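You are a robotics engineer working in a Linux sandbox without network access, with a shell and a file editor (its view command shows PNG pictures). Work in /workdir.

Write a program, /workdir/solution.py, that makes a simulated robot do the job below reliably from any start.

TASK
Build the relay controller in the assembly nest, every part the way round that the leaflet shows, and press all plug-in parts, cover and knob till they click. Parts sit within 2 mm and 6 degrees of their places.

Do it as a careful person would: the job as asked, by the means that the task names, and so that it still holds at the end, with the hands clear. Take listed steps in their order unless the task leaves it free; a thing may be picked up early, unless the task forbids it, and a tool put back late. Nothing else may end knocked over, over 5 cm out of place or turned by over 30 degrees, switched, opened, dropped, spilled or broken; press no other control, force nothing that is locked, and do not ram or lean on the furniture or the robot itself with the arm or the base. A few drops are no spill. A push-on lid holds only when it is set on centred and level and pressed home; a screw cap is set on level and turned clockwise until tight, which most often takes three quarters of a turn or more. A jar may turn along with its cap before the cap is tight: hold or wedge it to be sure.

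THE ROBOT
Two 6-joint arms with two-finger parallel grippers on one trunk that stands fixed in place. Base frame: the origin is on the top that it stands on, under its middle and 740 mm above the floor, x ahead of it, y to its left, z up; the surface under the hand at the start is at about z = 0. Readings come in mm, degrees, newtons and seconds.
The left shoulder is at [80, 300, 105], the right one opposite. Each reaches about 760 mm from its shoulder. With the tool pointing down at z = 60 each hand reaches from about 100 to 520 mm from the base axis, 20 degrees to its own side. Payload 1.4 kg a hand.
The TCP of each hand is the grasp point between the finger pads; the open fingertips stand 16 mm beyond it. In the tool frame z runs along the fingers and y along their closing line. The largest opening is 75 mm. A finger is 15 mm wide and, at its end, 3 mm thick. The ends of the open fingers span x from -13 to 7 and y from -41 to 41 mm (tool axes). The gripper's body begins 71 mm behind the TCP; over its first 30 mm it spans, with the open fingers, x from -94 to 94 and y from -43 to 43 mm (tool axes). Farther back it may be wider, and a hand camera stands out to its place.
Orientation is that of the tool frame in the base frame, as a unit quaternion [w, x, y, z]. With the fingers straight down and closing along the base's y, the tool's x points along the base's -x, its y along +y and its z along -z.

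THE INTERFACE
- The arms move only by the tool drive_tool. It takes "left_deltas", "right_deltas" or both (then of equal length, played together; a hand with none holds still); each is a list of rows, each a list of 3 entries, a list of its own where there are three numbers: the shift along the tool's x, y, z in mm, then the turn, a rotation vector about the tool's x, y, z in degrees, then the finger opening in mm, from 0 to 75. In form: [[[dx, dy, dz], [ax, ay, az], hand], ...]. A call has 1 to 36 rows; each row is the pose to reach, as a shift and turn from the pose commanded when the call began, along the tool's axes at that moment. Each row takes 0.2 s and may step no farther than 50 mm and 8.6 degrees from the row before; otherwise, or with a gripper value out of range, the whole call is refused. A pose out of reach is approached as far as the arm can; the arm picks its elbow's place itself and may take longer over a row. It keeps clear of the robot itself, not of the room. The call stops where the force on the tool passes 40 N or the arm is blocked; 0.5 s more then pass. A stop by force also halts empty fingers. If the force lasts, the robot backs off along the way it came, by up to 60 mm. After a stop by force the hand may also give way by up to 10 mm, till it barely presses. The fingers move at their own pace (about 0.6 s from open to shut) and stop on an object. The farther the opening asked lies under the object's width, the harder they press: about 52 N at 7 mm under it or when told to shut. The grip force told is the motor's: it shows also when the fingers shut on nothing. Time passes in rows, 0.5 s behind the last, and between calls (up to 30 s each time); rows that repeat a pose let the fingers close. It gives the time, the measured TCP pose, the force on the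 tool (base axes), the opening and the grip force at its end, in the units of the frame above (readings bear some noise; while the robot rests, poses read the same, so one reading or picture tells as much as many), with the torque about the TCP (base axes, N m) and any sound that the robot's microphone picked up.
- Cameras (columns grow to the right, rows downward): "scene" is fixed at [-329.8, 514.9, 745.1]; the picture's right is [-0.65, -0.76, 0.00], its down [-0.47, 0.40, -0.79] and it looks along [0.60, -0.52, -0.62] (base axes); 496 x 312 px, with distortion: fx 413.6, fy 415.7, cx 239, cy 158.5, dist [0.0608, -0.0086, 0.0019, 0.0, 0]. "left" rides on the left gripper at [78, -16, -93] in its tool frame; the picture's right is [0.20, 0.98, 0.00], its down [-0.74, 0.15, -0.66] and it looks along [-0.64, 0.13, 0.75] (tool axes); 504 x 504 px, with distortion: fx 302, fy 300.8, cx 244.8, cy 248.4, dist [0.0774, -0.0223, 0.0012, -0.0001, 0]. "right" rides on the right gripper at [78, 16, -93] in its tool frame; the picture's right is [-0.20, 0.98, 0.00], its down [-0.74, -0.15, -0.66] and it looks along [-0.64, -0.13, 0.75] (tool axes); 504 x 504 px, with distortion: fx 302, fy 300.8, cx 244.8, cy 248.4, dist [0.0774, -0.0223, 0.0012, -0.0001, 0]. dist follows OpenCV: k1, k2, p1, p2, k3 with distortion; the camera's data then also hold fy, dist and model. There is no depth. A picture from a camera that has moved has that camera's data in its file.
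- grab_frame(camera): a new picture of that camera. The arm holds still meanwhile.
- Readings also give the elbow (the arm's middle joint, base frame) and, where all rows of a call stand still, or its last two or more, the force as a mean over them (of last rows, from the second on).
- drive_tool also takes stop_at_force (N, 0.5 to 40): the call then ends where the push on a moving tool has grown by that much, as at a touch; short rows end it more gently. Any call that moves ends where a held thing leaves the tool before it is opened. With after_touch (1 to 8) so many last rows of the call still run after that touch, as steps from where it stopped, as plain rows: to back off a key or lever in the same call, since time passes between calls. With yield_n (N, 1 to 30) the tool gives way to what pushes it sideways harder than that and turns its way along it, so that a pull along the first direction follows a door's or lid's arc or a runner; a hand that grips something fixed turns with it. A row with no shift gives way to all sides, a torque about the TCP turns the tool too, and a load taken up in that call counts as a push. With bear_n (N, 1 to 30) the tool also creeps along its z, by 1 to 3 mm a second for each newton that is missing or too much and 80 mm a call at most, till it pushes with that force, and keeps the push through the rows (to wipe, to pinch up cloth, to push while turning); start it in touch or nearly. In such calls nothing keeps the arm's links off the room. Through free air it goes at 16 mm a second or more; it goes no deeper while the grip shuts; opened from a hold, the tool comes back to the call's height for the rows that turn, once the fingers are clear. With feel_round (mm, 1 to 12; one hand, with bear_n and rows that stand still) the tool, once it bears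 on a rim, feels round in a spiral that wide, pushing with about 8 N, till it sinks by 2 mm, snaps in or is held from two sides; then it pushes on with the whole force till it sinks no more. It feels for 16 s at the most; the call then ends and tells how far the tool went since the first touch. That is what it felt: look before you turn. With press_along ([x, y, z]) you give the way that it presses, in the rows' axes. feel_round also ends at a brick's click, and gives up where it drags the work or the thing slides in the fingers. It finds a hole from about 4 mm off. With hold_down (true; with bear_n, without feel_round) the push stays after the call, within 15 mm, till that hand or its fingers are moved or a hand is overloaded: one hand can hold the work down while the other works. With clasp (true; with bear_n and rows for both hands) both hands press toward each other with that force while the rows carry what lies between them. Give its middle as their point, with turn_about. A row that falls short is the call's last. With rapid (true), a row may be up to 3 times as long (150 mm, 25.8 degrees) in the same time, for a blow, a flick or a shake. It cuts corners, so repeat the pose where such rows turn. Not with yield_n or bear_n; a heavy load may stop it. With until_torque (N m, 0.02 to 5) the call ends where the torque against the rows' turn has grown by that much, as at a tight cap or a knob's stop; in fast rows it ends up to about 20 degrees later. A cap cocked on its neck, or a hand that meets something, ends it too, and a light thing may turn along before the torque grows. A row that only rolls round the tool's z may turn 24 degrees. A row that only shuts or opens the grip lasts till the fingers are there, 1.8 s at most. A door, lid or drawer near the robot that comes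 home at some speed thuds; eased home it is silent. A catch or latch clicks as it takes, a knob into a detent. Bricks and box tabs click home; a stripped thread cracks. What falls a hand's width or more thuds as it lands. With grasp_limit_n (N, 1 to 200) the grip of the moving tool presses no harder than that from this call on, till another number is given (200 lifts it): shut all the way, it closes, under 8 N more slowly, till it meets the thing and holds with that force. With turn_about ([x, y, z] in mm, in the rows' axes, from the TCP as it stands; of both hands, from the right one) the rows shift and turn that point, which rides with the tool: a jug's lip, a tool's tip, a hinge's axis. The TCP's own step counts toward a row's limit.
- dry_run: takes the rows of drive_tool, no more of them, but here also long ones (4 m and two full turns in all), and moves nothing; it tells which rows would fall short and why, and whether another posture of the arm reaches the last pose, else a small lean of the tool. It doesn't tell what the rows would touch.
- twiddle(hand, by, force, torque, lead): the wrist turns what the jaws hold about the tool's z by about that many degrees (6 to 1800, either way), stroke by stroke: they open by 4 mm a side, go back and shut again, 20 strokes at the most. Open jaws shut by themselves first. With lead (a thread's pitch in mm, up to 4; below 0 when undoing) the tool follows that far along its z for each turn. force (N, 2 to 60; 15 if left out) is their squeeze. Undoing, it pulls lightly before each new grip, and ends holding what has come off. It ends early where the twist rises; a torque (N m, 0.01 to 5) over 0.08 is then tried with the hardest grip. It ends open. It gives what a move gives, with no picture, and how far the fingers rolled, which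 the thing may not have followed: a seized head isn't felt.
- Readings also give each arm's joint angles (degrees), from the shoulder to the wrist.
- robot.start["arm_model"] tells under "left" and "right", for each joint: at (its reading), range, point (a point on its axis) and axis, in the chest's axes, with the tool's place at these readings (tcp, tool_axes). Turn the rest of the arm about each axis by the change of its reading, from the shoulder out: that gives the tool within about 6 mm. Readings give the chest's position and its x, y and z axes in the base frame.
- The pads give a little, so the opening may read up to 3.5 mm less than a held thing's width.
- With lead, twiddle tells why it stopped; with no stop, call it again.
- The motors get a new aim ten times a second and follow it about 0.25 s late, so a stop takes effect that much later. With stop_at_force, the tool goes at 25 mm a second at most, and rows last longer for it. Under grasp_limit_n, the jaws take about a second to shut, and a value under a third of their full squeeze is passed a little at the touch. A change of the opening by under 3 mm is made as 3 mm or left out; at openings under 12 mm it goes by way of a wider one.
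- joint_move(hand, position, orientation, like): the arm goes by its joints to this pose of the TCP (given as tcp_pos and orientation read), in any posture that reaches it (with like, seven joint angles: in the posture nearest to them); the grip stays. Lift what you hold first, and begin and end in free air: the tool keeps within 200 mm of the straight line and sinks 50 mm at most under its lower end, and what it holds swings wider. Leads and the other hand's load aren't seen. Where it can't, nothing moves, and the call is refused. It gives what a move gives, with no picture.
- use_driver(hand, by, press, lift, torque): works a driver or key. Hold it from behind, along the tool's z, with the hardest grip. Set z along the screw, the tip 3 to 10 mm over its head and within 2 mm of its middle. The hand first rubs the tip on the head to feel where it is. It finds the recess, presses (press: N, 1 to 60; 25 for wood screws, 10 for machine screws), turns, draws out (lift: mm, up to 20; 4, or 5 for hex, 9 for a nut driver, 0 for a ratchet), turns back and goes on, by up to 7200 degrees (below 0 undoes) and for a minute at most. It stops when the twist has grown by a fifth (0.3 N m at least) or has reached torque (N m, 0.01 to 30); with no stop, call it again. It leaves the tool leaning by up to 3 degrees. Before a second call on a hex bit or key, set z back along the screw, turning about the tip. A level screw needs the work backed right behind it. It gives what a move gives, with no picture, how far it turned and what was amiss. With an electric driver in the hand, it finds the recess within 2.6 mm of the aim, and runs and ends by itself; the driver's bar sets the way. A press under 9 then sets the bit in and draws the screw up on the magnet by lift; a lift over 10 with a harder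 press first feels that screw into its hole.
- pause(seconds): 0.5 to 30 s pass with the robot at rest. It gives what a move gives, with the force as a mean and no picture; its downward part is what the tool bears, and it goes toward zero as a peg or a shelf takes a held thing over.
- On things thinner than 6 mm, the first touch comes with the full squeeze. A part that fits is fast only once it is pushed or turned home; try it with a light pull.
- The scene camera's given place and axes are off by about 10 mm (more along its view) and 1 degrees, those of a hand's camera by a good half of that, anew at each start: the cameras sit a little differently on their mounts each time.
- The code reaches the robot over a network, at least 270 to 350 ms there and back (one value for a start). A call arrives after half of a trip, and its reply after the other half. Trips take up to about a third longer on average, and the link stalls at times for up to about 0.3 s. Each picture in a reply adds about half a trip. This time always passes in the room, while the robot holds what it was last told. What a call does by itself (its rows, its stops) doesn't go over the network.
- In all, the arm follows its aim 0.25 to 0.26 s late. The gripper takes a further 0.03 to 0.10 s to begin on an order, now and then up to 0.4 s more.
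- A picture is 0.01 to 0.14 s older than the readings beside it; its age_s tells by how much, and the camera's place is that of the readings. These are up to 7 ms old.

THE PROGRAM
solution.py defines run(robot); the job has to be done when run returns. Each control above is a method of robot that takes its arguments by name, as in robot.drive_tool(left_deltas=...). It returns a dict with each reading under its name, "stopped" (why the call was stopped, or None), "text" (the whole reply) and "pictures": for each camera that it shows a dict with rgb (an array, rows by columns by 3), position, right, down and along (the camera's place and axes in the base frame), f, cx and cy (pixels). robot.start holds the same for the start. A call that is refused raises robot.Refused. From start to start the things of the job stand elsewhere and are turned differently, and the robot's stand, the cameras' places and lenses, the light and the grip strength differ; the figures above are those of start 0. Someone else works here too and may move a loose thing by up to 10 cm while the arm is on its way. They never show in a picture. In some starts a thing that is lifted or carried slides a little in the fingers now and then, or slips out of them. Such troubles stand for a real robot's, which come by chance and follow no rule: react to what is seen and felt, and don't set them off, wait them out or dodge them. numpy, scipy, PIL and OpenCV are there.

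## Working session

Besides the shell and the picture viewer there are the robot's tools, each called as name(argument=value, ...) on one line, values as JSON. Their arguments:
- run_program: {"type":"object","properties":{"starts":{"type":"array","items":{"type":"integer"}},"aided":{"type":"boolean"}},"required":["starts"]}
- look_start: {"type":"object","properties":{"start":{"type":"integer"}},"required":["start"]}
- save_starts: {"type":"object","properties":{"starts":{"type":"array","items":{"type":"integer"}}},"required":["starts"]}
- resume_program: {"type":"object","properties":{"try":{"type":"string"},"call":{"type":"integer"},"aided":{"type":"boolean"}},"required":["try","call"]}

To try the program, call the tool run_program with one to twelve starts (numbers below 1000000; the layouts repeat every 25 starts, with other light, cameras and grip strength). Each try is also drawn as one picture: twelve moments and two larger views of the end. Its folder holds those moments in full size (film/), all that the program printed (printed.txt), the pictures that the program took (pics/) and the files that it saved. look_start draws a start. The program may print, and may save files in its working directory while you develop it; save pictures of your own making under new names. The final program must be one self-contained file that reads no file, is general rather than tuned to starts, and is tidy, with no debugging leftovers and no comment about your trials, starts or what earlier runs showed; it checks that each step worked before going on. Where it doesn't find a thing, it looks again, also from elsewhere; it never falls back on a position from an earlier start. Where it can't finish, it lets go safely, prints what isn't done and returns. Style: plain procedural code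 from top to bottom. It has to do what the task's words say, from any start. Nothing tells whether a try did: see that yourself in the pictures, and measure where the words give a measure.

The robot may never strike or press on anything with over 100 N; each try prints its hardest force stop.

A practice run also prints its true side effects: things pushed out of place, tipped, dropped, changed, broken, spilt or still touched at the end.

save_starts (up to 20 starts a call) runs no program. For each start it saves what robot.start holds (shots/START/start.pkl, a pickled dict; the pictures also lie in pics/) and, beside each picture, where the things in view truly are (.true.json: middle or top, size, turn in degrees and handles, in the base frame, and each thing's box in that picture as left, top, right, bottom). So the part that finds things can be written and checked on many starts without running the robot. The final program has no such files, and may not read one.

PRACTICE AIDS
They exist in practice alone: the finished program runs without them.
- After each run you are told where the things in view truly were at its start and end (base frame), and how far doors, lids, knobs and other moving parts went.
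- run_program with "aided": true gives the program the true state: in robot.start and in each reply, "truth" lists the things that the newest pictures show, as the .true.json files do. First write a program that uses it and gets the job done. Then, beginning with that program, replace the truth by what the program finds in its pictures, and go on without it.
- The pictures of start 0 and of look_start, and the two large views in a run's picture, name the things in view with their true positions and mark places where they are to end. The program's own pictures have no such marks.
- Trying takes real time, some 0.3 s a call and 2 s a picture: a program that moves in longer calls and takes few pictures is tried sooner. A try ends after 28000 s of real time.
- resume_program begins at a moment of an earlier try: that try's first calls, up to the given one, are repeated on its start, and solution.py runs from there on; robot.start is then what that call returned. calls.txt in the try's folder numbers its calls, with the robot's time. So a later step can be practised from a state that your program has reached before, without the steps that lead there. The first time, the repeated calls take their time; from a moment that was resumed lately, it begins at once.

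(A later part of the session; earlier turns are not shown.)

```bash
cd /workdir; wc -l src/*.py; ls runs | tail -8
```

```text
    91 src/10_geometry.py
   180 src/20_arms.py
   195 src/30_shapes.py
    76 src/35_bulk.py
   387 src/40_vision.py
    82 src/50_calibration.py
   208 src/60_motion.py
   278 src/70_finding.py
   206 src/80_planning.py
   151 src/85_handling.py
   213 src/90_job.py
  2067 total
019_start3
019_start9
020_start101
020_start102
020_start111
020_start115
020_start120
020_start122
```

```bash
cd /workdir; cat src/90_job.py
```

```text
# ---------------------------------------------------------------- the job

# For each part: its seat in the nest's frame; the heights above the seat at which it is lined up, the last one a little
# above where it would be stopped if it missed; and the height below which it must have found its way in.
SEATS = {"base": (shift(z=8), (18, 10.5), 5),
         "board": (shift(z=14), (19, 10.5), 5),
         "yellow relay": (shift(RELAY_XS[0], 0, 16), (16, 9), 5),
         "teal relay": (shift(RELAY_XS[1], 0, 16), (16, 9), 5),
         "second yellow relay": (shift(RELAY_XS[2], 0, 16), (16, 9), 5),
         "fuse": (shift(FUSE_X, 0, 16.3), (16, 9), 4.8),
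         "display": (shift(48, 0, 29.5), (17, 9.5), 5.3),
         "cover": (shift(z=16), (58, 22, 14), 5),
         "knob": (shift(48, -12, 56), (17, 10), 5.5),
         "orange plug": (shift(88, 0, 23.8), (18, 11), 6.7),
         "green plug": (shift(-88, 0, 23.8) @ yawed(180), (18, 11), 6.7)}
LAID_IN = ("base", "board")
ATTEMPTS = 4
SEARCH = [(0, 0), (0, 0), (1.2, 0), (-1.2, 0), (0, 0.9), (0, -0.9), (1.8, 0.6), (-1.8, -0.6), (0.8, -1.4), (-0.8, 1.4)]


def seat_of(name):
    return NOW["things"]["nest"]["pose"] @ SEATS[name][0]


def anchor(name, picture):
    """Corrects where an arm is thought to stand, so that a part's seat lies where its picture shows it; tells if it shows.

    The fit goes first by the nest with all that is built in, then by what takes the part.
    """
    nest, learnt = NOW["things"]["nest"]["pose"], NOW["learnt"][picture["hand"]]
    built = [part for part in PARTS if NOW["things"].get(part, {}).get("built")]
    stages = [(["nest"] + built, (2.5, 2.5, 1.5, 0.5, 0.5, 0.7), (7, 4, 2.5, 1.4, 0.8)),
              (built[1:] or built, (0.7, 0.7, 0.3, 0.1, 0.1, 0.3), (2, 1.3, 0.8))]
    for names, spread, widths in stages[:1 + bool(built)]:
        follow_hands()
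        shape = joined([(SHAPES[kind_of(each)], inverse(nest) @ NOW["things"][each]["pose"]) for each in names])
        T, quality, sightings = fit(views_of(names, [picture]), shape, nest, spread, widths, pose(None, seat_of(name)[:3, 3]))
        say("   anchor", picture["hand"], "q %.2f" % quality, sightings and round(sightings[0]["found"]), (inverse(seat_of(name)) @ T @ SEATS[name][0])[:3, 3])
        if quality < 0.4 or sightings[0]["found"] < 40:
            return names[0] != "nest"
        learnt[STAND] = untwist(nest @ inverse(T) @ twist(learnt[STAND]))
    return True


def post_watch(hand, name):
    """Puts the free hand's camera where it sees a part's seat from the side, as one camera can't judge depth."""
    seat, grip = seat_of(name), NOW["held"][hand]["grip"]
    postures = [NOW["joints"][hand], joints_for(hand, seat @ inverse(grip), -2)]
    own = unit((seat @ inverse(grip) @ camera_seat(hand) - seat)[:3, 3])

    def dislike(toward):
        return 500 / np.linalg.norm(np.cross(toward, own)) + 300 * abs(toward @ seat[:3, 0]) + 400 * abs(toward[2] - 0.55)

    avoid = [bulk for q in postures if q is not None for bulk in arm_bulks(hand, q)]
    go_to_one(viewpoints([OTHER[hand]], seat[:3, 3], 190, dislike, avoid), 0)


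def watch(hand, name):
    """Learns from both cameras how far the held part is from its seat; gives that sideways and upward, at most."""
    pictures = [snap(hand), snap(OTHER[hand])]
    sight_held(hand, pictures[0])
    pictures = [picture for picture in pictures if anchor(name, picture)]
    if not pictures:
        raise Trouble(f"the seat of the {name} isn't where it was")
    follow_hands()
    thing, seat = NOW["held"][hand], seat_of(name)
    shape = SHAPES[thing["kind"]]
    T, quality, sightings = fit(views_of(name, pictures), shape, thing["pose"], (2, 2, 2, 1, 1, 1), (5, 3, 1.8, 1.2, 0.8), play=(0.25, 2.5))
    say("   watch", [round(s["found"] / s["sought"], 2) for s in sightings], "fix", (inverse(thing["pose"]) @ T)[:3, 3],
        "misfit", np.round(untwist(inverse(seat) @ T) * [1, 1, 1, 57, 57, 57], 1))
    thing.update(pose=T, grip=inverse(tool_pose(hand)) @ T)
    underside = shape["corners"][::2] * (name != "knob")
    off = moved(T, underside) - moved(seat, underside)
    return np.linalg.norm(off[:, :2], axis=1).max(), off[:, 2].max()


def ways_to_hold(thing):
    return [way_held(hand) for hand in NOW["held"]] or ways_to_take(thing, thing["pose"])


def put_aside(thing):
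    """Lays a part on a free place, from which it can be built in; if the fingers can't get round it, drags it a little."""
    name, ways = thing["name"], ways_to_hold(thing)[:12]
    move = ways and plan_move(thing, ways, seat_of(name), SEATS[name][1][0])
    pull = not move and not NOW["held"] and plan_drag(thing)
    say("move", name, move and (move[0]["hand"], move[0].get("cost"), move[1][:3, 3]), pull and (pull[0], lean_of(pull[1]), pull[2]))
    if pull:
        drag(thing, *pull)
    elif move:
        if not NOW["held"]:
            take(thing, move[0])
        lay_down(move[0]["hand"], move[1])
    else:
        raise Trouble(f"the {name} can't be moved")


def clear_nest():
    """Moves the parts that lie on the nest or against it."""
    nest = NOW["things"]["nest"]
    for _ in range(6):
        picture = look_at(middle_of(nest), 260)
        refresh(picture)
        gather(PARTS, [picture])
        zone = table_of([(KEEP_FREE, nest["pose"])])

        def in_the_way(name):
            return leeway([(SHAPES[kind_of(name)]["bulk"], NOW["things"][name]["pose"])], zone) < 0

        names = [name for name in PARTS[1:] if name in NOW["things"] and in_the_way(name)]
        if not names:
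            return
        for name in names:
            thing = locate(name)
            if in_the_way(name):
                put_aside(thing)
    raise Trouble("the nest can't be cleared")


def fetch(name):
    """Gets a part into a hand that can build it in, by way of the other hand or of another place if need be; gives that hand."""
    for _ in range(10):
        thing = NOW["things"][name] if NOW["held"] else locate(name)
        way, place, taking = plan_carry(thing, ways_to_hold(thing), seat_of(name), SEATS[name][1][0]) or (None, None, None)
        say("carry", name, way and (way["hand"], round(way["cost"])), taking and round(taking["cost"]))
        if way is None:
            put_aside(thing)
        elif not NOW["held"]:
            mark("plan " + name)
            take(thing, way)
        elif taking:
            pass_on(way["hand"], place, taking)
        else:
            return way["hand"]
    raise Trouble(f"the {name} can't be brought to its seat")


def insert(hand, name):
    """Sets the held part down on its seat, here and there till it sinks in; then presses it home and lets go of it."""
    thing, seat, (_, heights, entered) = held_by(hand), seat_of(name), SEATS[name]
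    underside = SHAPES[thing["kind"]]["corners"][::2]
    reach(hand, raised(seat, heights[0]) @ inverse(thing["grip"]))
    post_watch(hand, name)
    for attempt, offset in enumerate(SEARCH):
        aim = seat @ shift(*offset)
        for height in heights[-1 if attempt else 0:]:
            watch(hand, name)
            settle(hand, raised(aim, height) @ inverse(thing["grip"]), moved(thing["grip"], underside), 0.9 if height == heights[-1] else 2.5)
        mark("lined " + name)
        glide(hand, raised(aim, -1.5) @ inverse(thing["grip"]), 3)
        sideways, upward = watch(hand, name)
        for _ in range(2 if upward < entered or sideways < 2 or attempt % 2 else 0):
            if not NOW["clicks"]:
                push(hand, moved(thing["grip"], np.zeros(3)), [8] if name in LAID_IN else [22, 28, 32])
                sideways, upward = (0, 0) if NOW["clicks"] else watch(hand, name)
            if upward > entered or name in LAID_IN:
                break
        if NOW["clicks"] or sideways < 3 and upward < (3 if name in LAID_IN else entered - 1):
            let_go(hand, seat)["built"] = True
            return
        glide(hand, raised(tool_pose(hand), heights[-1] + 1 - upward), 4)
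    glide(hand, raised(tool_pose(hand), heights[0] - heights[-1]))
    raise Trouble(f"the {name} doesn't go in")


def press_home(name):
    """Presses on a part in its seat with the shut fingertips."""
    thing = NOW["things"][name]
    touch = plan_touch(thing, top_of(thing), (0, 0, 0), (0, 12, 24))
    if touch is None:
        raise Trouble(f"the {name} can't be pressed")
    hand, T = touch
    reach(hand, raised(T, 20), 0)
    anchor(name, snap(hand))
    settle(hand, raised(T, 8), FINGERTIPS, 1.5)
    glide(hand, T, 4)
    push(hand, FINGERTIPS[0], [22, 28, 32])
    glide(hand, raised(T, 20))


def build_in(name):
    """Takes the next step with a part; tells whether it is now built in for good."""
    if NOW["things"].get(name, {}).get("built"):
        press_home(name)
    else:
        if name == "base":
            clear_nest()
        hand = fetch(name)
        mark("held " + name)
        NOW["clicks"] = 0
        insert(hand, name)
    return name in LAID_IN or NOW["clicks"] > 0


def free_hands():
    """Lays aside what is still held."""
    for hand in list(NOW["held"]):
        set_jaws(hand, 0)
        put_aside(held_by(hand))


def assemble(name):
    for attempt in range(ATTEMPTS):
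        try:
            NOW["doubt"] = 12 * attempt
            calibrate()
            free_hands()
            if build_in(name):
                mark("built " + name)
                return True
        except (Trouble, NOW["robot"].Refused) as trouble:
            say("TROUBLE", trouble)
            mark("trouble " + name)
    return False
```

```bash
cd /workdir; cat src/10_geometry.py src/20_arms.py src/60_motion.py
```

```text
"""Builds the relay controller in the assembly nest.

Lengths are in mm and angles in radians unless degrees are named. A pose is a 4 x 4 matrix.
The world frame is the robot's base frame, levelled so that the mat lies at z = 0.
"""
import itertools

import cv2
import numpy as np
from scipy.spatial import ConvexHull
from scipy.spatial.transform import Rotation


# ---------------------------------------------------------------- poses

def pose(rotation=None, place=(0, 0, 0)):
    T = np.eye(4)
    if rotation is not None:
        T[:3, :3] = rotation
    T[:3, 3] = place
    return T


def shift(x=0, y=0, z=0):
    return pose(None, (x, y, z))


def twist(step):
    """The pose of a shift (first three numbers) and a rotation vector (last three)."""
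    return pose(Rotation.from_rotvec(step[3:]).as_matrix(), step[:3])


def untwist(T):
    return np.concatenate([T[:3, 3], Rotation.from_matrix(T[:3, :3]).as_rotvec()])


def hinge(axis, angle, place=(0, 0, 0)):
    """A turn about coordinate axis 0, 1 or 2."""
    T = pose(None, place)
    i, j = (axis + 1) % 3, (axis + 2) % 3
    T[i, i] = T[j, j] = np.cos(angle)
    T[j, i] = np.sin(angle)
    T[i, j] = -T[j, i]
    return T


def pitched(degrees):
    return hinge(1, np.radians(degrees))


def yawed(degrees):
    return hinge(2, np.radians(degrees))


def inverse(T):
    return pose(T[:3, :3].T, -T[:3, :3].T @ T[:3, 3])


def adjoint(T):
    """The matrix that turns a small twist in the frame T into the same twist in T's parent frame."""
    matrix = np.kron(np.eye(2), T[:3, :3])
    matrix[:3, 3:] = np.cross(T[:3, 3], T[:3, :3].T).T
    return matrix


def variances(spread):
    """Three spreads in mm and three in degrees, squared."""
    return np.concatenate([spread[:3], np.radians(spread[3:])]) ** 2.0


def moved(T, points):
    return points @ T[:3, :3].T + T[:3, 3]


def raised(T, height):
    return shift(z=height) @ T


def apart(A, B):
    """Distance in mm and angle in degrees between two poses."""
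    step = untwist(inverse(A) @ B)
    return np.linalg.norm(step[:3]), np.degrees(np.linalg.norm(step[3:]))


def unit(vectors):
    return vectors / np.maximum(np.linalg.norm(vectors, axis=-1, keepdims=True), 1e-9)


def nearest_rotation(matrix):
    u, _, vt = np.linalg.svd(matrix)
    return u @ vt
# ---------------------------------------------------------------- the arms

SIDE = {"left": 1, "right": -1}
OTHER = {"left": "right", "right": "left"}
LOWEST = np.radians([-148, -88, 2, -88, 2, -118])
HIGHEST = np.radians([173, 118, 175, 88, 178, 118])
JOINT_AXES = [2, 1, 1, 1, 0, 2]
SHOULDER, UPPER_ARM, FOREARM, WRIST, HAND = 20, 264, (-60, 0, 245), 74, (44, 0, 166.3)
LINK_MASSES = [(1, (0, 0, 132), 1.4), (2, (-30, 0, 122), 1.0), (3, (0, 0, 37), 0.45),
               (5, (0, 0, 16), 0.4), (5, (9, 0, 86), 0.8)]
MOUNT = {hand: pose(nearest_rotation(np.array([[0.2027 * s, -0.7387, -0.6428], [0.9792, 0.1529 * s, 0.1330 * s],
                                               [0, -0.6564, 0.7544]])), (77.5, -16 * s, -92.8))
         for hand, s in SIDE.items()}
SAG = np.radians([0, 0.035, 0.1, 0.33, 0.66, 0.07])

# What is learnt about each arm: its stand's pose, joint offsets, sag per N m and the camera's seat.
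STAND, OFFSETS, GIVE, SEAT = slice(0, 6), slice(6, 12), slice(12, 18), slice(18, 24)

# Everything that the program knows at the moment; filled in by begin().
NOW = {}


def joint_signs(hand):
    return np.array([-SIDE[hand], 1, 1, 1, -SIDE[hand], -SIDE[hand]])


def chain(hand, q):
    """The frames of the six joints and of the tool, for an arm that is exactly as read."""
    angles = joint_signs(hand) * (q - [0, 0, 0, 0, np.pi / 2, 0])
    places = [(60, 300 * SIDE[hand], 105), (SHOULDER, 0, 0), (0, 0, UPPER_ARM), FOREARM, (0, 0, WRIST), (0, 0, 0)]
    frames = [np.eye(4)]
    for axis, angle, place in zip(JOINT_AXES, angles, places):
        frames.append(frames[-1] @ hinge(axis, angle, place))
    return np.array(frames[1:] + [frames[-1] @ shift(*HAND)])


def unchain(hand, T, slack=0.0):
    """The joint angles of chain() for a tool pose, or None if it is too far off."""
    wrist = T[:3, 3] - T[:3, :3] @ HAND - (60, 300 * SIDE[hand], 105)
    heading = np.arctan2(wrist[1], wrist[0])
    R = hinge(2, -heading)[:3, :3] @ T[:3, :3]
    pitch = np.arctan2(R[0, 2], R[2, 2])
    out = np.hypot(wrist[0], wrist[1]) - SHOULDER - WRIST * np.sin(pitch)
    up = wrist[2] - WRIST * np.cos(pitch)
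    forearm = np.hypot(FOREARM[0], FOREARM[2])
    cosine = (out ** 2 + up ** 2 - UPPER_ARM ** 2 - forearm ** 2) / (2 * UPPER_ARM * forearm)
    if abs(cosine) > 1 + slack:
        return None
    bend = np.arccos(np.clip(cosine, -1, 1))
    lean = np.arctan2(out, up) - np.arctan2(forearm * np.sin(bend), UPPER_ARM + forearm * np.cos(bend))
    elbow = bend - np.arctan2(FOREARM[0], FOREARM[2])
    nod = (pitch - lean - elbow + np.pi) % (2 * np.pi) - np.pi
    angles = [heading, lean, elbow, nod, np.arcsin(np.clip(-R[1, 2], -1, 1)), np.arctan2(R[1, 0], R[1, 1])]
    return joint_signs(hand) * angles + [0, 0, 0, 0, np.pi / 2, 0]


def joint_axes(hand, frames):
    return frames[np.arange(6), :3, JOINT_AXES] * joint_signs(hand)[:, None]


def gravity_torques(hand, q):
    """N m on each joint from the arm's own weight."""
    frames = chain(hand, q)
    axes = joint_axes(hand, frames)
    torques = np.zeros(6)
    for link, centre, mass in LINK_MASSES:
        lever = (frames[link, :3, :3] @ centre + frames[link, :3, 3] - frames[:6, :3, 3])[:link + 1]
        torques[:link + 1] += 0.00981 * mass * (axes[:link + 1, 1] * lever[:, 0] - axes[:link + 1, 0] * lever[:, 1])
    return torques


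def reading_error(hand, q):
    learnt = NOW["learnt"][hand]
    return learnt[OFFSETS] + learnt[GIVE] * gravity_torques(hand, q)


def true_chain(hand, q):
    """Where the joints and the tool are in the world when the joints read q."""
    return twist(NOW["learnt"][hand][STAND]) @ chain(hand, q + reading_error(hand, q))


def tool_pose(hand, q=None):
    return true_chain(hand, NOW["joints"][hand] if q is None else q)[-1]


def camera_seat(hand):
    return MOUNT[hand] @ twist(NOW["learnt"][hand][SEAT])


def wrist_radius(q):
    """How far the wrist is ahead of the shoulder's upright axis; the robot can't follow a path across that axis."""
    upper, fore, last = np.cumsum(q[1:4])
    return SHOULDER + UPPER_ARM * np.sin(upper) + FOREARM[0] * np.cos(fore) + FOREARM[2] * np.sin(fore) + WRIST * np.sin(last)


def spare(q):
    """Degrees left to the nearest joint limit, to the stretched elbow or to the shoulder's axis."""
    return np.degrees(min((q - LOWEST).min(), (HIGHEST - q).min(), q[2] - np.radians(18), (wrist_radius(q) - 55) / 200))


def joints_for(hand, T, margin=2.0):
    """The joint readings at which the tool truly has pose T, or None if that is out of reach."""
    true = unchain(hand, inverse(twist(NOW["learnt"][hand][STAND])) @ T)
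    if true is None or spare(true) < margin - 8:
        return None
    q = true - reading_error(hand, true - reading_error(hand, true))
    return q if spare(q) >= margin else None


def read_pose(reply, hand):
    w, x, y, z = reply[hand + "_orientation"]
    return pose(Rotation.from_quat([x, y, z, w]).as_matrix(), reply[hand + "_tcp_pos"])


def note(reply):
    NOW["reply"] = reply
    NOW["clicks"] += any(sound in str(reply.get("heard")) for sound in ("snap", "click"))
    say("      heard", reply["heard"]) if "heard" in reply else None
    for hand in SIDE:
        NOW["joints"][hand] = unchain(hand, read_pose(reply, hand), slack=1)
        NOW["gap"][hand] = reply[hand + "_finger_gap"]
    return reply


def in_between(hand, path):
    """The joint path cut up into steps that drive_tool takes as rows, slower near both ends."""
    fine = [a + (b - a) * f for a, b in zip(path, path[1:]) for f in np.arange(1, 41) / 40]
    fine = np.array([path[0]] + fine)
    tools = [chain(hand, q)[-1] for q in fine]
    lengths = [max(mm / 44, degrees / 7.8, 1e-6) for mm, degrees in map(apart, tools, tools[1:])]
    way = np.concatenate([[0], np.cumsum(lengths)])
    steps = np.minimum(1.0, np.minimum(np.arange(1, 999) * 0.4, 1))
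    count = next(n for n in range(1, 999) if np.minimum(steps[:n], steps[:n][::-1]).sum() >= way[-1])
    marks = np.cumsum(np.minimum(steps[:count], steps[:count][::-1]))
    return list(np.stack([np.interp(marks / marks[-1] * way[-1], way, joint) for joint in fine.T], 1))


def send(rows, opening=None, **options):
    """Commands rows of joint angles for one or both hands; tells why the motion was cut short, if it was."""
    for hand, path in rows.items():
        mm, degrees = apart(chain(hand, NOW["command"][hand])[-1], chain(hand, path[0])[-1])
        rows[hand] = [*np.linspace(NOW["command"][hand], path[0], int(max(mm / 45, degrees / 8)) + 2)[1:], *path[1:]]
    count = max(map(len, rows.values()))
    for first in range(0, count, 36):
        arguments, ends = {}, {}
        for hand, path in rows.items():
            if opening is not None:
                NOW["opening"][hand] = opening
            back = inverse(chain(hand, NOW["command"][hand])[-1])
            part = [path[min(i, len(path) - 1)] for i in range(first, min(first + 36, count))]
            steps = [untwist(back @ chain(hand, q)[-1]) for q in part]
            arguments[hand + "_deltas"] = [[s[:3].tolist(), np.degrees(s[3:]).tolist(), float(NOW["opening"][hand])]
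                                           for s in steps]
            ends[hand] = part[-1]
        stopped = note(NOW["robot"].drive_tool(**arguments, **options))["stopped"]
        if stopped:
            say("      stopped:", stopped)
            for hand in rows:
                restate(hand)
            return stopped
        NOW["command"].update(ends)
    return None


def restate(hand):
    """Commands the pose that the hand is read at, so that the robot and the program agree on the command."""
    reply = NOW["reply"]
    NOW["command"][hand] = NOW["joints"][hand]
    note(NOW["robot"].joint_move(hand=hand, position=reply[hand + "_tcp_pos"], orientation=reply[hand + "_orientation"],
                                 like=reply[hand + "_joint angles"]))


def begin(robot):
    NOW.clear()
    NOW.update(robot=robot, joints={}, gap={}, opening={}, things={}, held={}, sightings=[], misses=[], clicks=0, doubt=0,
               chance=np.random.default_rng(0), balance={hand: np.ones(3) for hand in SIDE},
               learnt={hand: np.concatenate([np.zeros(12), SAG, np.zeros(6)]) for hand in SIDE})
    note(robot.start)
    NOW["command"] = dict(NOW["joints"])
    NOW["opening"] = {hand: min(75, round(NOW["gap"][hand])) for hand in SIDE}
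# ---------------------------------------------------------------- moving

class Trouble(Exception):
    """A step went wrong, and has to be tried again."""


class NoWay(Trouble):
    """An arm can't get there without touching something."""


LEVERS = np.array([450, 420, 330, 220, 150, 110])
FRICTION = np.radians([0.18, 0.22, 0.2, 0.3, 0.25, 0.25])
STIFFNESS = np.array([80, 80, 80, 30, 16, 15])
PARKINGS = np.radians([[turn, lean, 80 - lean, 80, 90, 0] for lean in (-28, -10) for turn in (-25, -55, -85)])


def stride(a, b):
    """About how many mm the arm sweeps between two sets of joint angles."""
    return np.linalg.norm((np.asarray(b) - a) * LEVERS, axis=-1)


def route(hand, goal, margin):
    """A path of joint angles from the hand's command to a goal that keeps some margin from everything, or None."""
    start, chance = NOW["command"][hand], NOW["chance"]
    table = np.vstack([surroundings(floor=1.6 * margin), table_of(arm_bulks(OTHER[hand], NOW["joints"][OTHER[hand]]))])
    ends = [(q, arm_leeways(hand, q, table, 60) - 1.5) for q in (start, goal)]

    def spare_room(q):
        needed = np.min([np.minimum(room + margin ** 2 / 2400 * stride(q, end), margin) for end, room in ends], 0)
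        return min((arm_leeways(hand, q, table, 60) - needed).min(), wrist_radius(q) - 45)

    def clear(a, b):
        done, length = 0, stride(a, b) + 1e-6
        while done < length:
            room = spare_room(a + (b - a) * done / length)
            if room < 0:
                return False
            done += 5 + 0.8 * room
        return True

    if clear(start, goal):
        return [start, goal]
    vias = [joints_for(hand, T) for q in (start, goal) for tool in [tool_pose(hand, q)]
            for T in (tool @ shift(z=-50), raised(tool, 45), raised(tool, 100))]
    vias += [(start + goal) / 2 - np.radians([0, lift, 0, 0, 0, 0]) for lift in (8, 20)]
    trees = [[start]], [[goal]]
    for attempt in range(100):
        via = vias[attempt] if attempt < len(vias) else (chance.dirichlet([0.6, 0.6, 0.4]) @ [start, goal, PARKINGS[0]]
                                                        + chance.normal(0, chance.uniform(0.05, 0.4), 6))
        if via is None or spare(via) < 2 or spare_room(via) < 0:
            continue
        links = [next((path for path in sorted(tree, key=lambda p: stride(p[-1], via))[:3] if clear(path[-1], via)), None) for tree in trees]
        if all(links):
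            path, short = links[0] + [via] + links[1][::-1], [0]
            while short[-1] < len(path) - 1:
                short.append(next(k for k in range(len(path) - 1, 0, -1) if k == short[-1] + 1 or clear(path[short[-1]], path[k])))
            return [path[k] for k in short]
        for tree, path in zip(trees, links):
            if path:
                tree.append(path + [via])
    return None


def travel(hand, goal, opening=None):
    """Goes through free air to some joint angles, after parking the other arm if it is in the way."""
    other = OTHER[hand]
    ends = [table_of(arm_bulks(hand, q)) for q in (NOW["joints"][hand], goal)]

    def room(q):
        return min(leeway(arm_bulks(other, q), table, 80) for table in ends)

    if other not in NOW["held"] and room(NOW["joints"][other]) < 70:
        clear = [q for q in PARKINGS if arm_leeways(other, q, surroundings()).min() > 25]
        best = max(clear + [NOW["joints"][other]], key=room)
        if room(best) > room(NOW["joints"][other]) + 10:
            drive(other, best)
    if other not in NOW["held"] and route(hand, goal, 22) is None and stride(NOW["joints"][other], PARKINGS).min() > 30:
        drive(other, PARKINGS[0])
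    drive(hand, goal, opening)


def drive(hand, goal, opening=None):
    path = next(filter(None, (route(hand, goal, margin) for margin in (22, 14, 8))), None)
    if path is None:
        raise NoWay(f"there is no clear way for the {hand} arm")
    stopped = send({hand: [row for leg in zip(path, path[1:]) for row in in_between(hand, leg)]}, opening)
    if stopped or stride(NOW["joints"][hand], goal) > 25:
        restate(hand)
        raise Trouble(f"the {hand} arm was stopped on its way: {stopped}")


def line_rows(hand, T, step):
    """Rows that take the tool straight to T, about step mm at a time, each leading by the joints' friction."""
    first = NOW["joints"][hand]
    origin = tool_pose(hand)
    change = untwist(inverse(origin) @ T)
    count = int(max(np.linalg.norm(change[:3]) / step, np.degrees(np.linalg.norm(change[3:])) / min(6, step / 2))) + 1
    rows = [joints_for(hand, origin @ twist(change * (k + 1) / count), -0.5) for k in range(count)]
    if any(q is None for q in rows):
        raise Trouble(f"the {hand} arm can't reach that far")
    return [q + FRICTION * np.tanh((q - first) / np.radians(0.15)) for q in rows]


def glide(hand, T, step=12, opening=None, **options):
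    return send({hand: line_rows(hand, T, step)}, opening, **options)


def settle(hand, T, points, slack, axis=(0, 0, 1)):
    """Goes to a tool pose nearby, again and again till some points of the tool frame stray from an axis by less than slack."""
    aim = T
    for _ in range(7):
        if glide(hand, aim, 9):
            raise Trouble(f"the {hand} hand was stopped")
        miss = moved(T, points) - moved(tool_pose(hand), points)
        if np.linalg.norm(miss - 0.6 * np.outer(miss @ axis, axis), axis=1).max() < slack:
            break
        aim = shift(*0.35 * miss.mean(0).clip(-4, 4)) @ aim
    say("   settled", _, miss.mean(0))


def bend(hand, q, point):
    """The change of the joints' command with which a point of the tool frame presses straight down with 1 N."""
    frames = true_chain(hand, q)
    torques = np.cross(joint_axes(hand, frames), moved(frames[-1], point) - frames[:6, :3, 3]) @ (0, 0, -0.001)
    return torques * (1 / STIFFNESS + SAG)


def push(hand, point, forces):
    """Presses straight down at a point of the tool frame, with one force after the other till it clicks, and lets off again."""
    start, per_newton, reached = NOW["command"][hand], bend(hand, NOW["joints"][hand], point), 0
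    for force in forces:
        ramp = [*np.linspace(reached, force, int((force - reached) / 4) + 2)[1:], force]
        if send({hand: [start + newtons * per_newton for newtons in ramp]}):
            return
        reached = force
        say("   push", force, NOW["reply"][hand + "_contact_force"])
        if NOW["clicks"] or np.linalg.norm(NOW["reply"][hand + "_contact_force"]) > 34:
            break
    send({hand: [start + share * reached * per_newton for share in (0.7, 0.4, 0.15, 0)]})


def set_jaws(hand, opening, **options):
    send({hand: [NOW["command"][hand]]}, opening, **options)
    for _ in range(3):
        before = NOW["gap"][hand]
        if abs(before - opening) < 2.5:
            break
        send({hand: [NOW["command"][hand]]})
        if abs(NOW["gap"][hand] - before) < 0.5:
            break


DOWN = pitched(180)
STANCES = [pose(Rotation.from_rotvec(np.radians(tilt) * np.array([np.cos(way), np.sin(way), 0])).as_matrix()) @ yawed(yaw) @ DOWN
           for tilt, ways in ((0, 1), (18, 6), (36, 8), (54, 8), (72, 8)) for way in np.arange(ways) * 2 * np.pi / ways
           for yaw in range(0, 360, 24)]


AIMS = unit(np.array([(0, -0.4, 1), (-0.42, -0.35, 1), (0.42, -0.35, 1), (-0.5, 0.05, 1), (0.5, 0.05, 1)]))


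def viewpoints(hands, target, distance, dislike, avoid=()):
    """Some hands with joint angles, the best first, for a clear view of a point in the free part of the picture.

    dislike gives a cost, in mm of travel, for the direction from the point to the camera.
    avoid are more (bulk, pose) to keep clear of and to look past.
    """
    options, found = [], []
    for hand, aim, stance in itertools.product(hands, AIMS, STANCES):
        camera = stance @ camera_seat(hand)
        toward = -camera[:3, :3] @ aim
        if toward[2] > 0.35:
            cost = dislike(toward) + 200 * abs(aim[0])
            options += [(cost + 600 * abs(far - 1), hand, stance, target + toward * distance * far - camera[:3, 3])
                        for far in (0.85, 1, 1.2, 1.5, 1.9)]
    tall = [(SHAPES[t["kind"]]["bulk"], t["pose"]) for t in NOW["things"].values() if SHAPES[t["kind"]]["corners"][-1, 2] > 36]
    table = np.vstack([surroundings(), table_of([(FIXTURES, np.eye(4)), *avoid])])
    blockers = table_of([(bulk, T) for bulk, T in [(FIXTURES, np.eye(4)), *avoid, *tall]
                         if bulk["padding"] or np.linalg.norm((T @ bulk["middle"])[:3] - target) > 90])
    for cost, hand, stance, place in sorted(options, key=lambda option: option[0]):
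        T = pose(stance[:3, :3], place)
        q = joints_for(hand, T, 4) if place[2] > 35 else None
        if q is not None:
            eye = (T @ camera_seat(hand))[:, 3]
            sight = np.linspace(np.append(target + 50 * unit(eye[:3] - target), 1), eye, 30)
            if (blockers @ sight.T).max(1).min() > 5 and arm_leeways(hand, q, table).min() > 22:
                found.append((cost + 0.45 * stride(q, NOW["joints"][hand]), hand, q))
        if len(found) == 40 or found and cost > min(option[0] for option in found):
            break
    return [option[1:] for option in sorted(found, key=lambda option: option[0])]


def go_to_one(postures, opening=None):
    """Goes to the first of some (hand, joint angles) that there is a way to; gives that hand, or None."""
    for hand, q in postures[:1] + postures[1::4][:3]:
        try:
            travel(hand, q, opening)
            return hand
        except NoWay:
            continue
    return None


def look_at(target, distance, dislike=lambda toward: 300 * abs(toward[2] - 0.9)):
    hand = go_to_one(viewpoints([hand for hand in SIDE if hand not in NOW["held"]], np.array(target, float), distance, dislike))
    if hand is None:
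        raise Trouble("there is no place to look from")
    return snap(hand)
```

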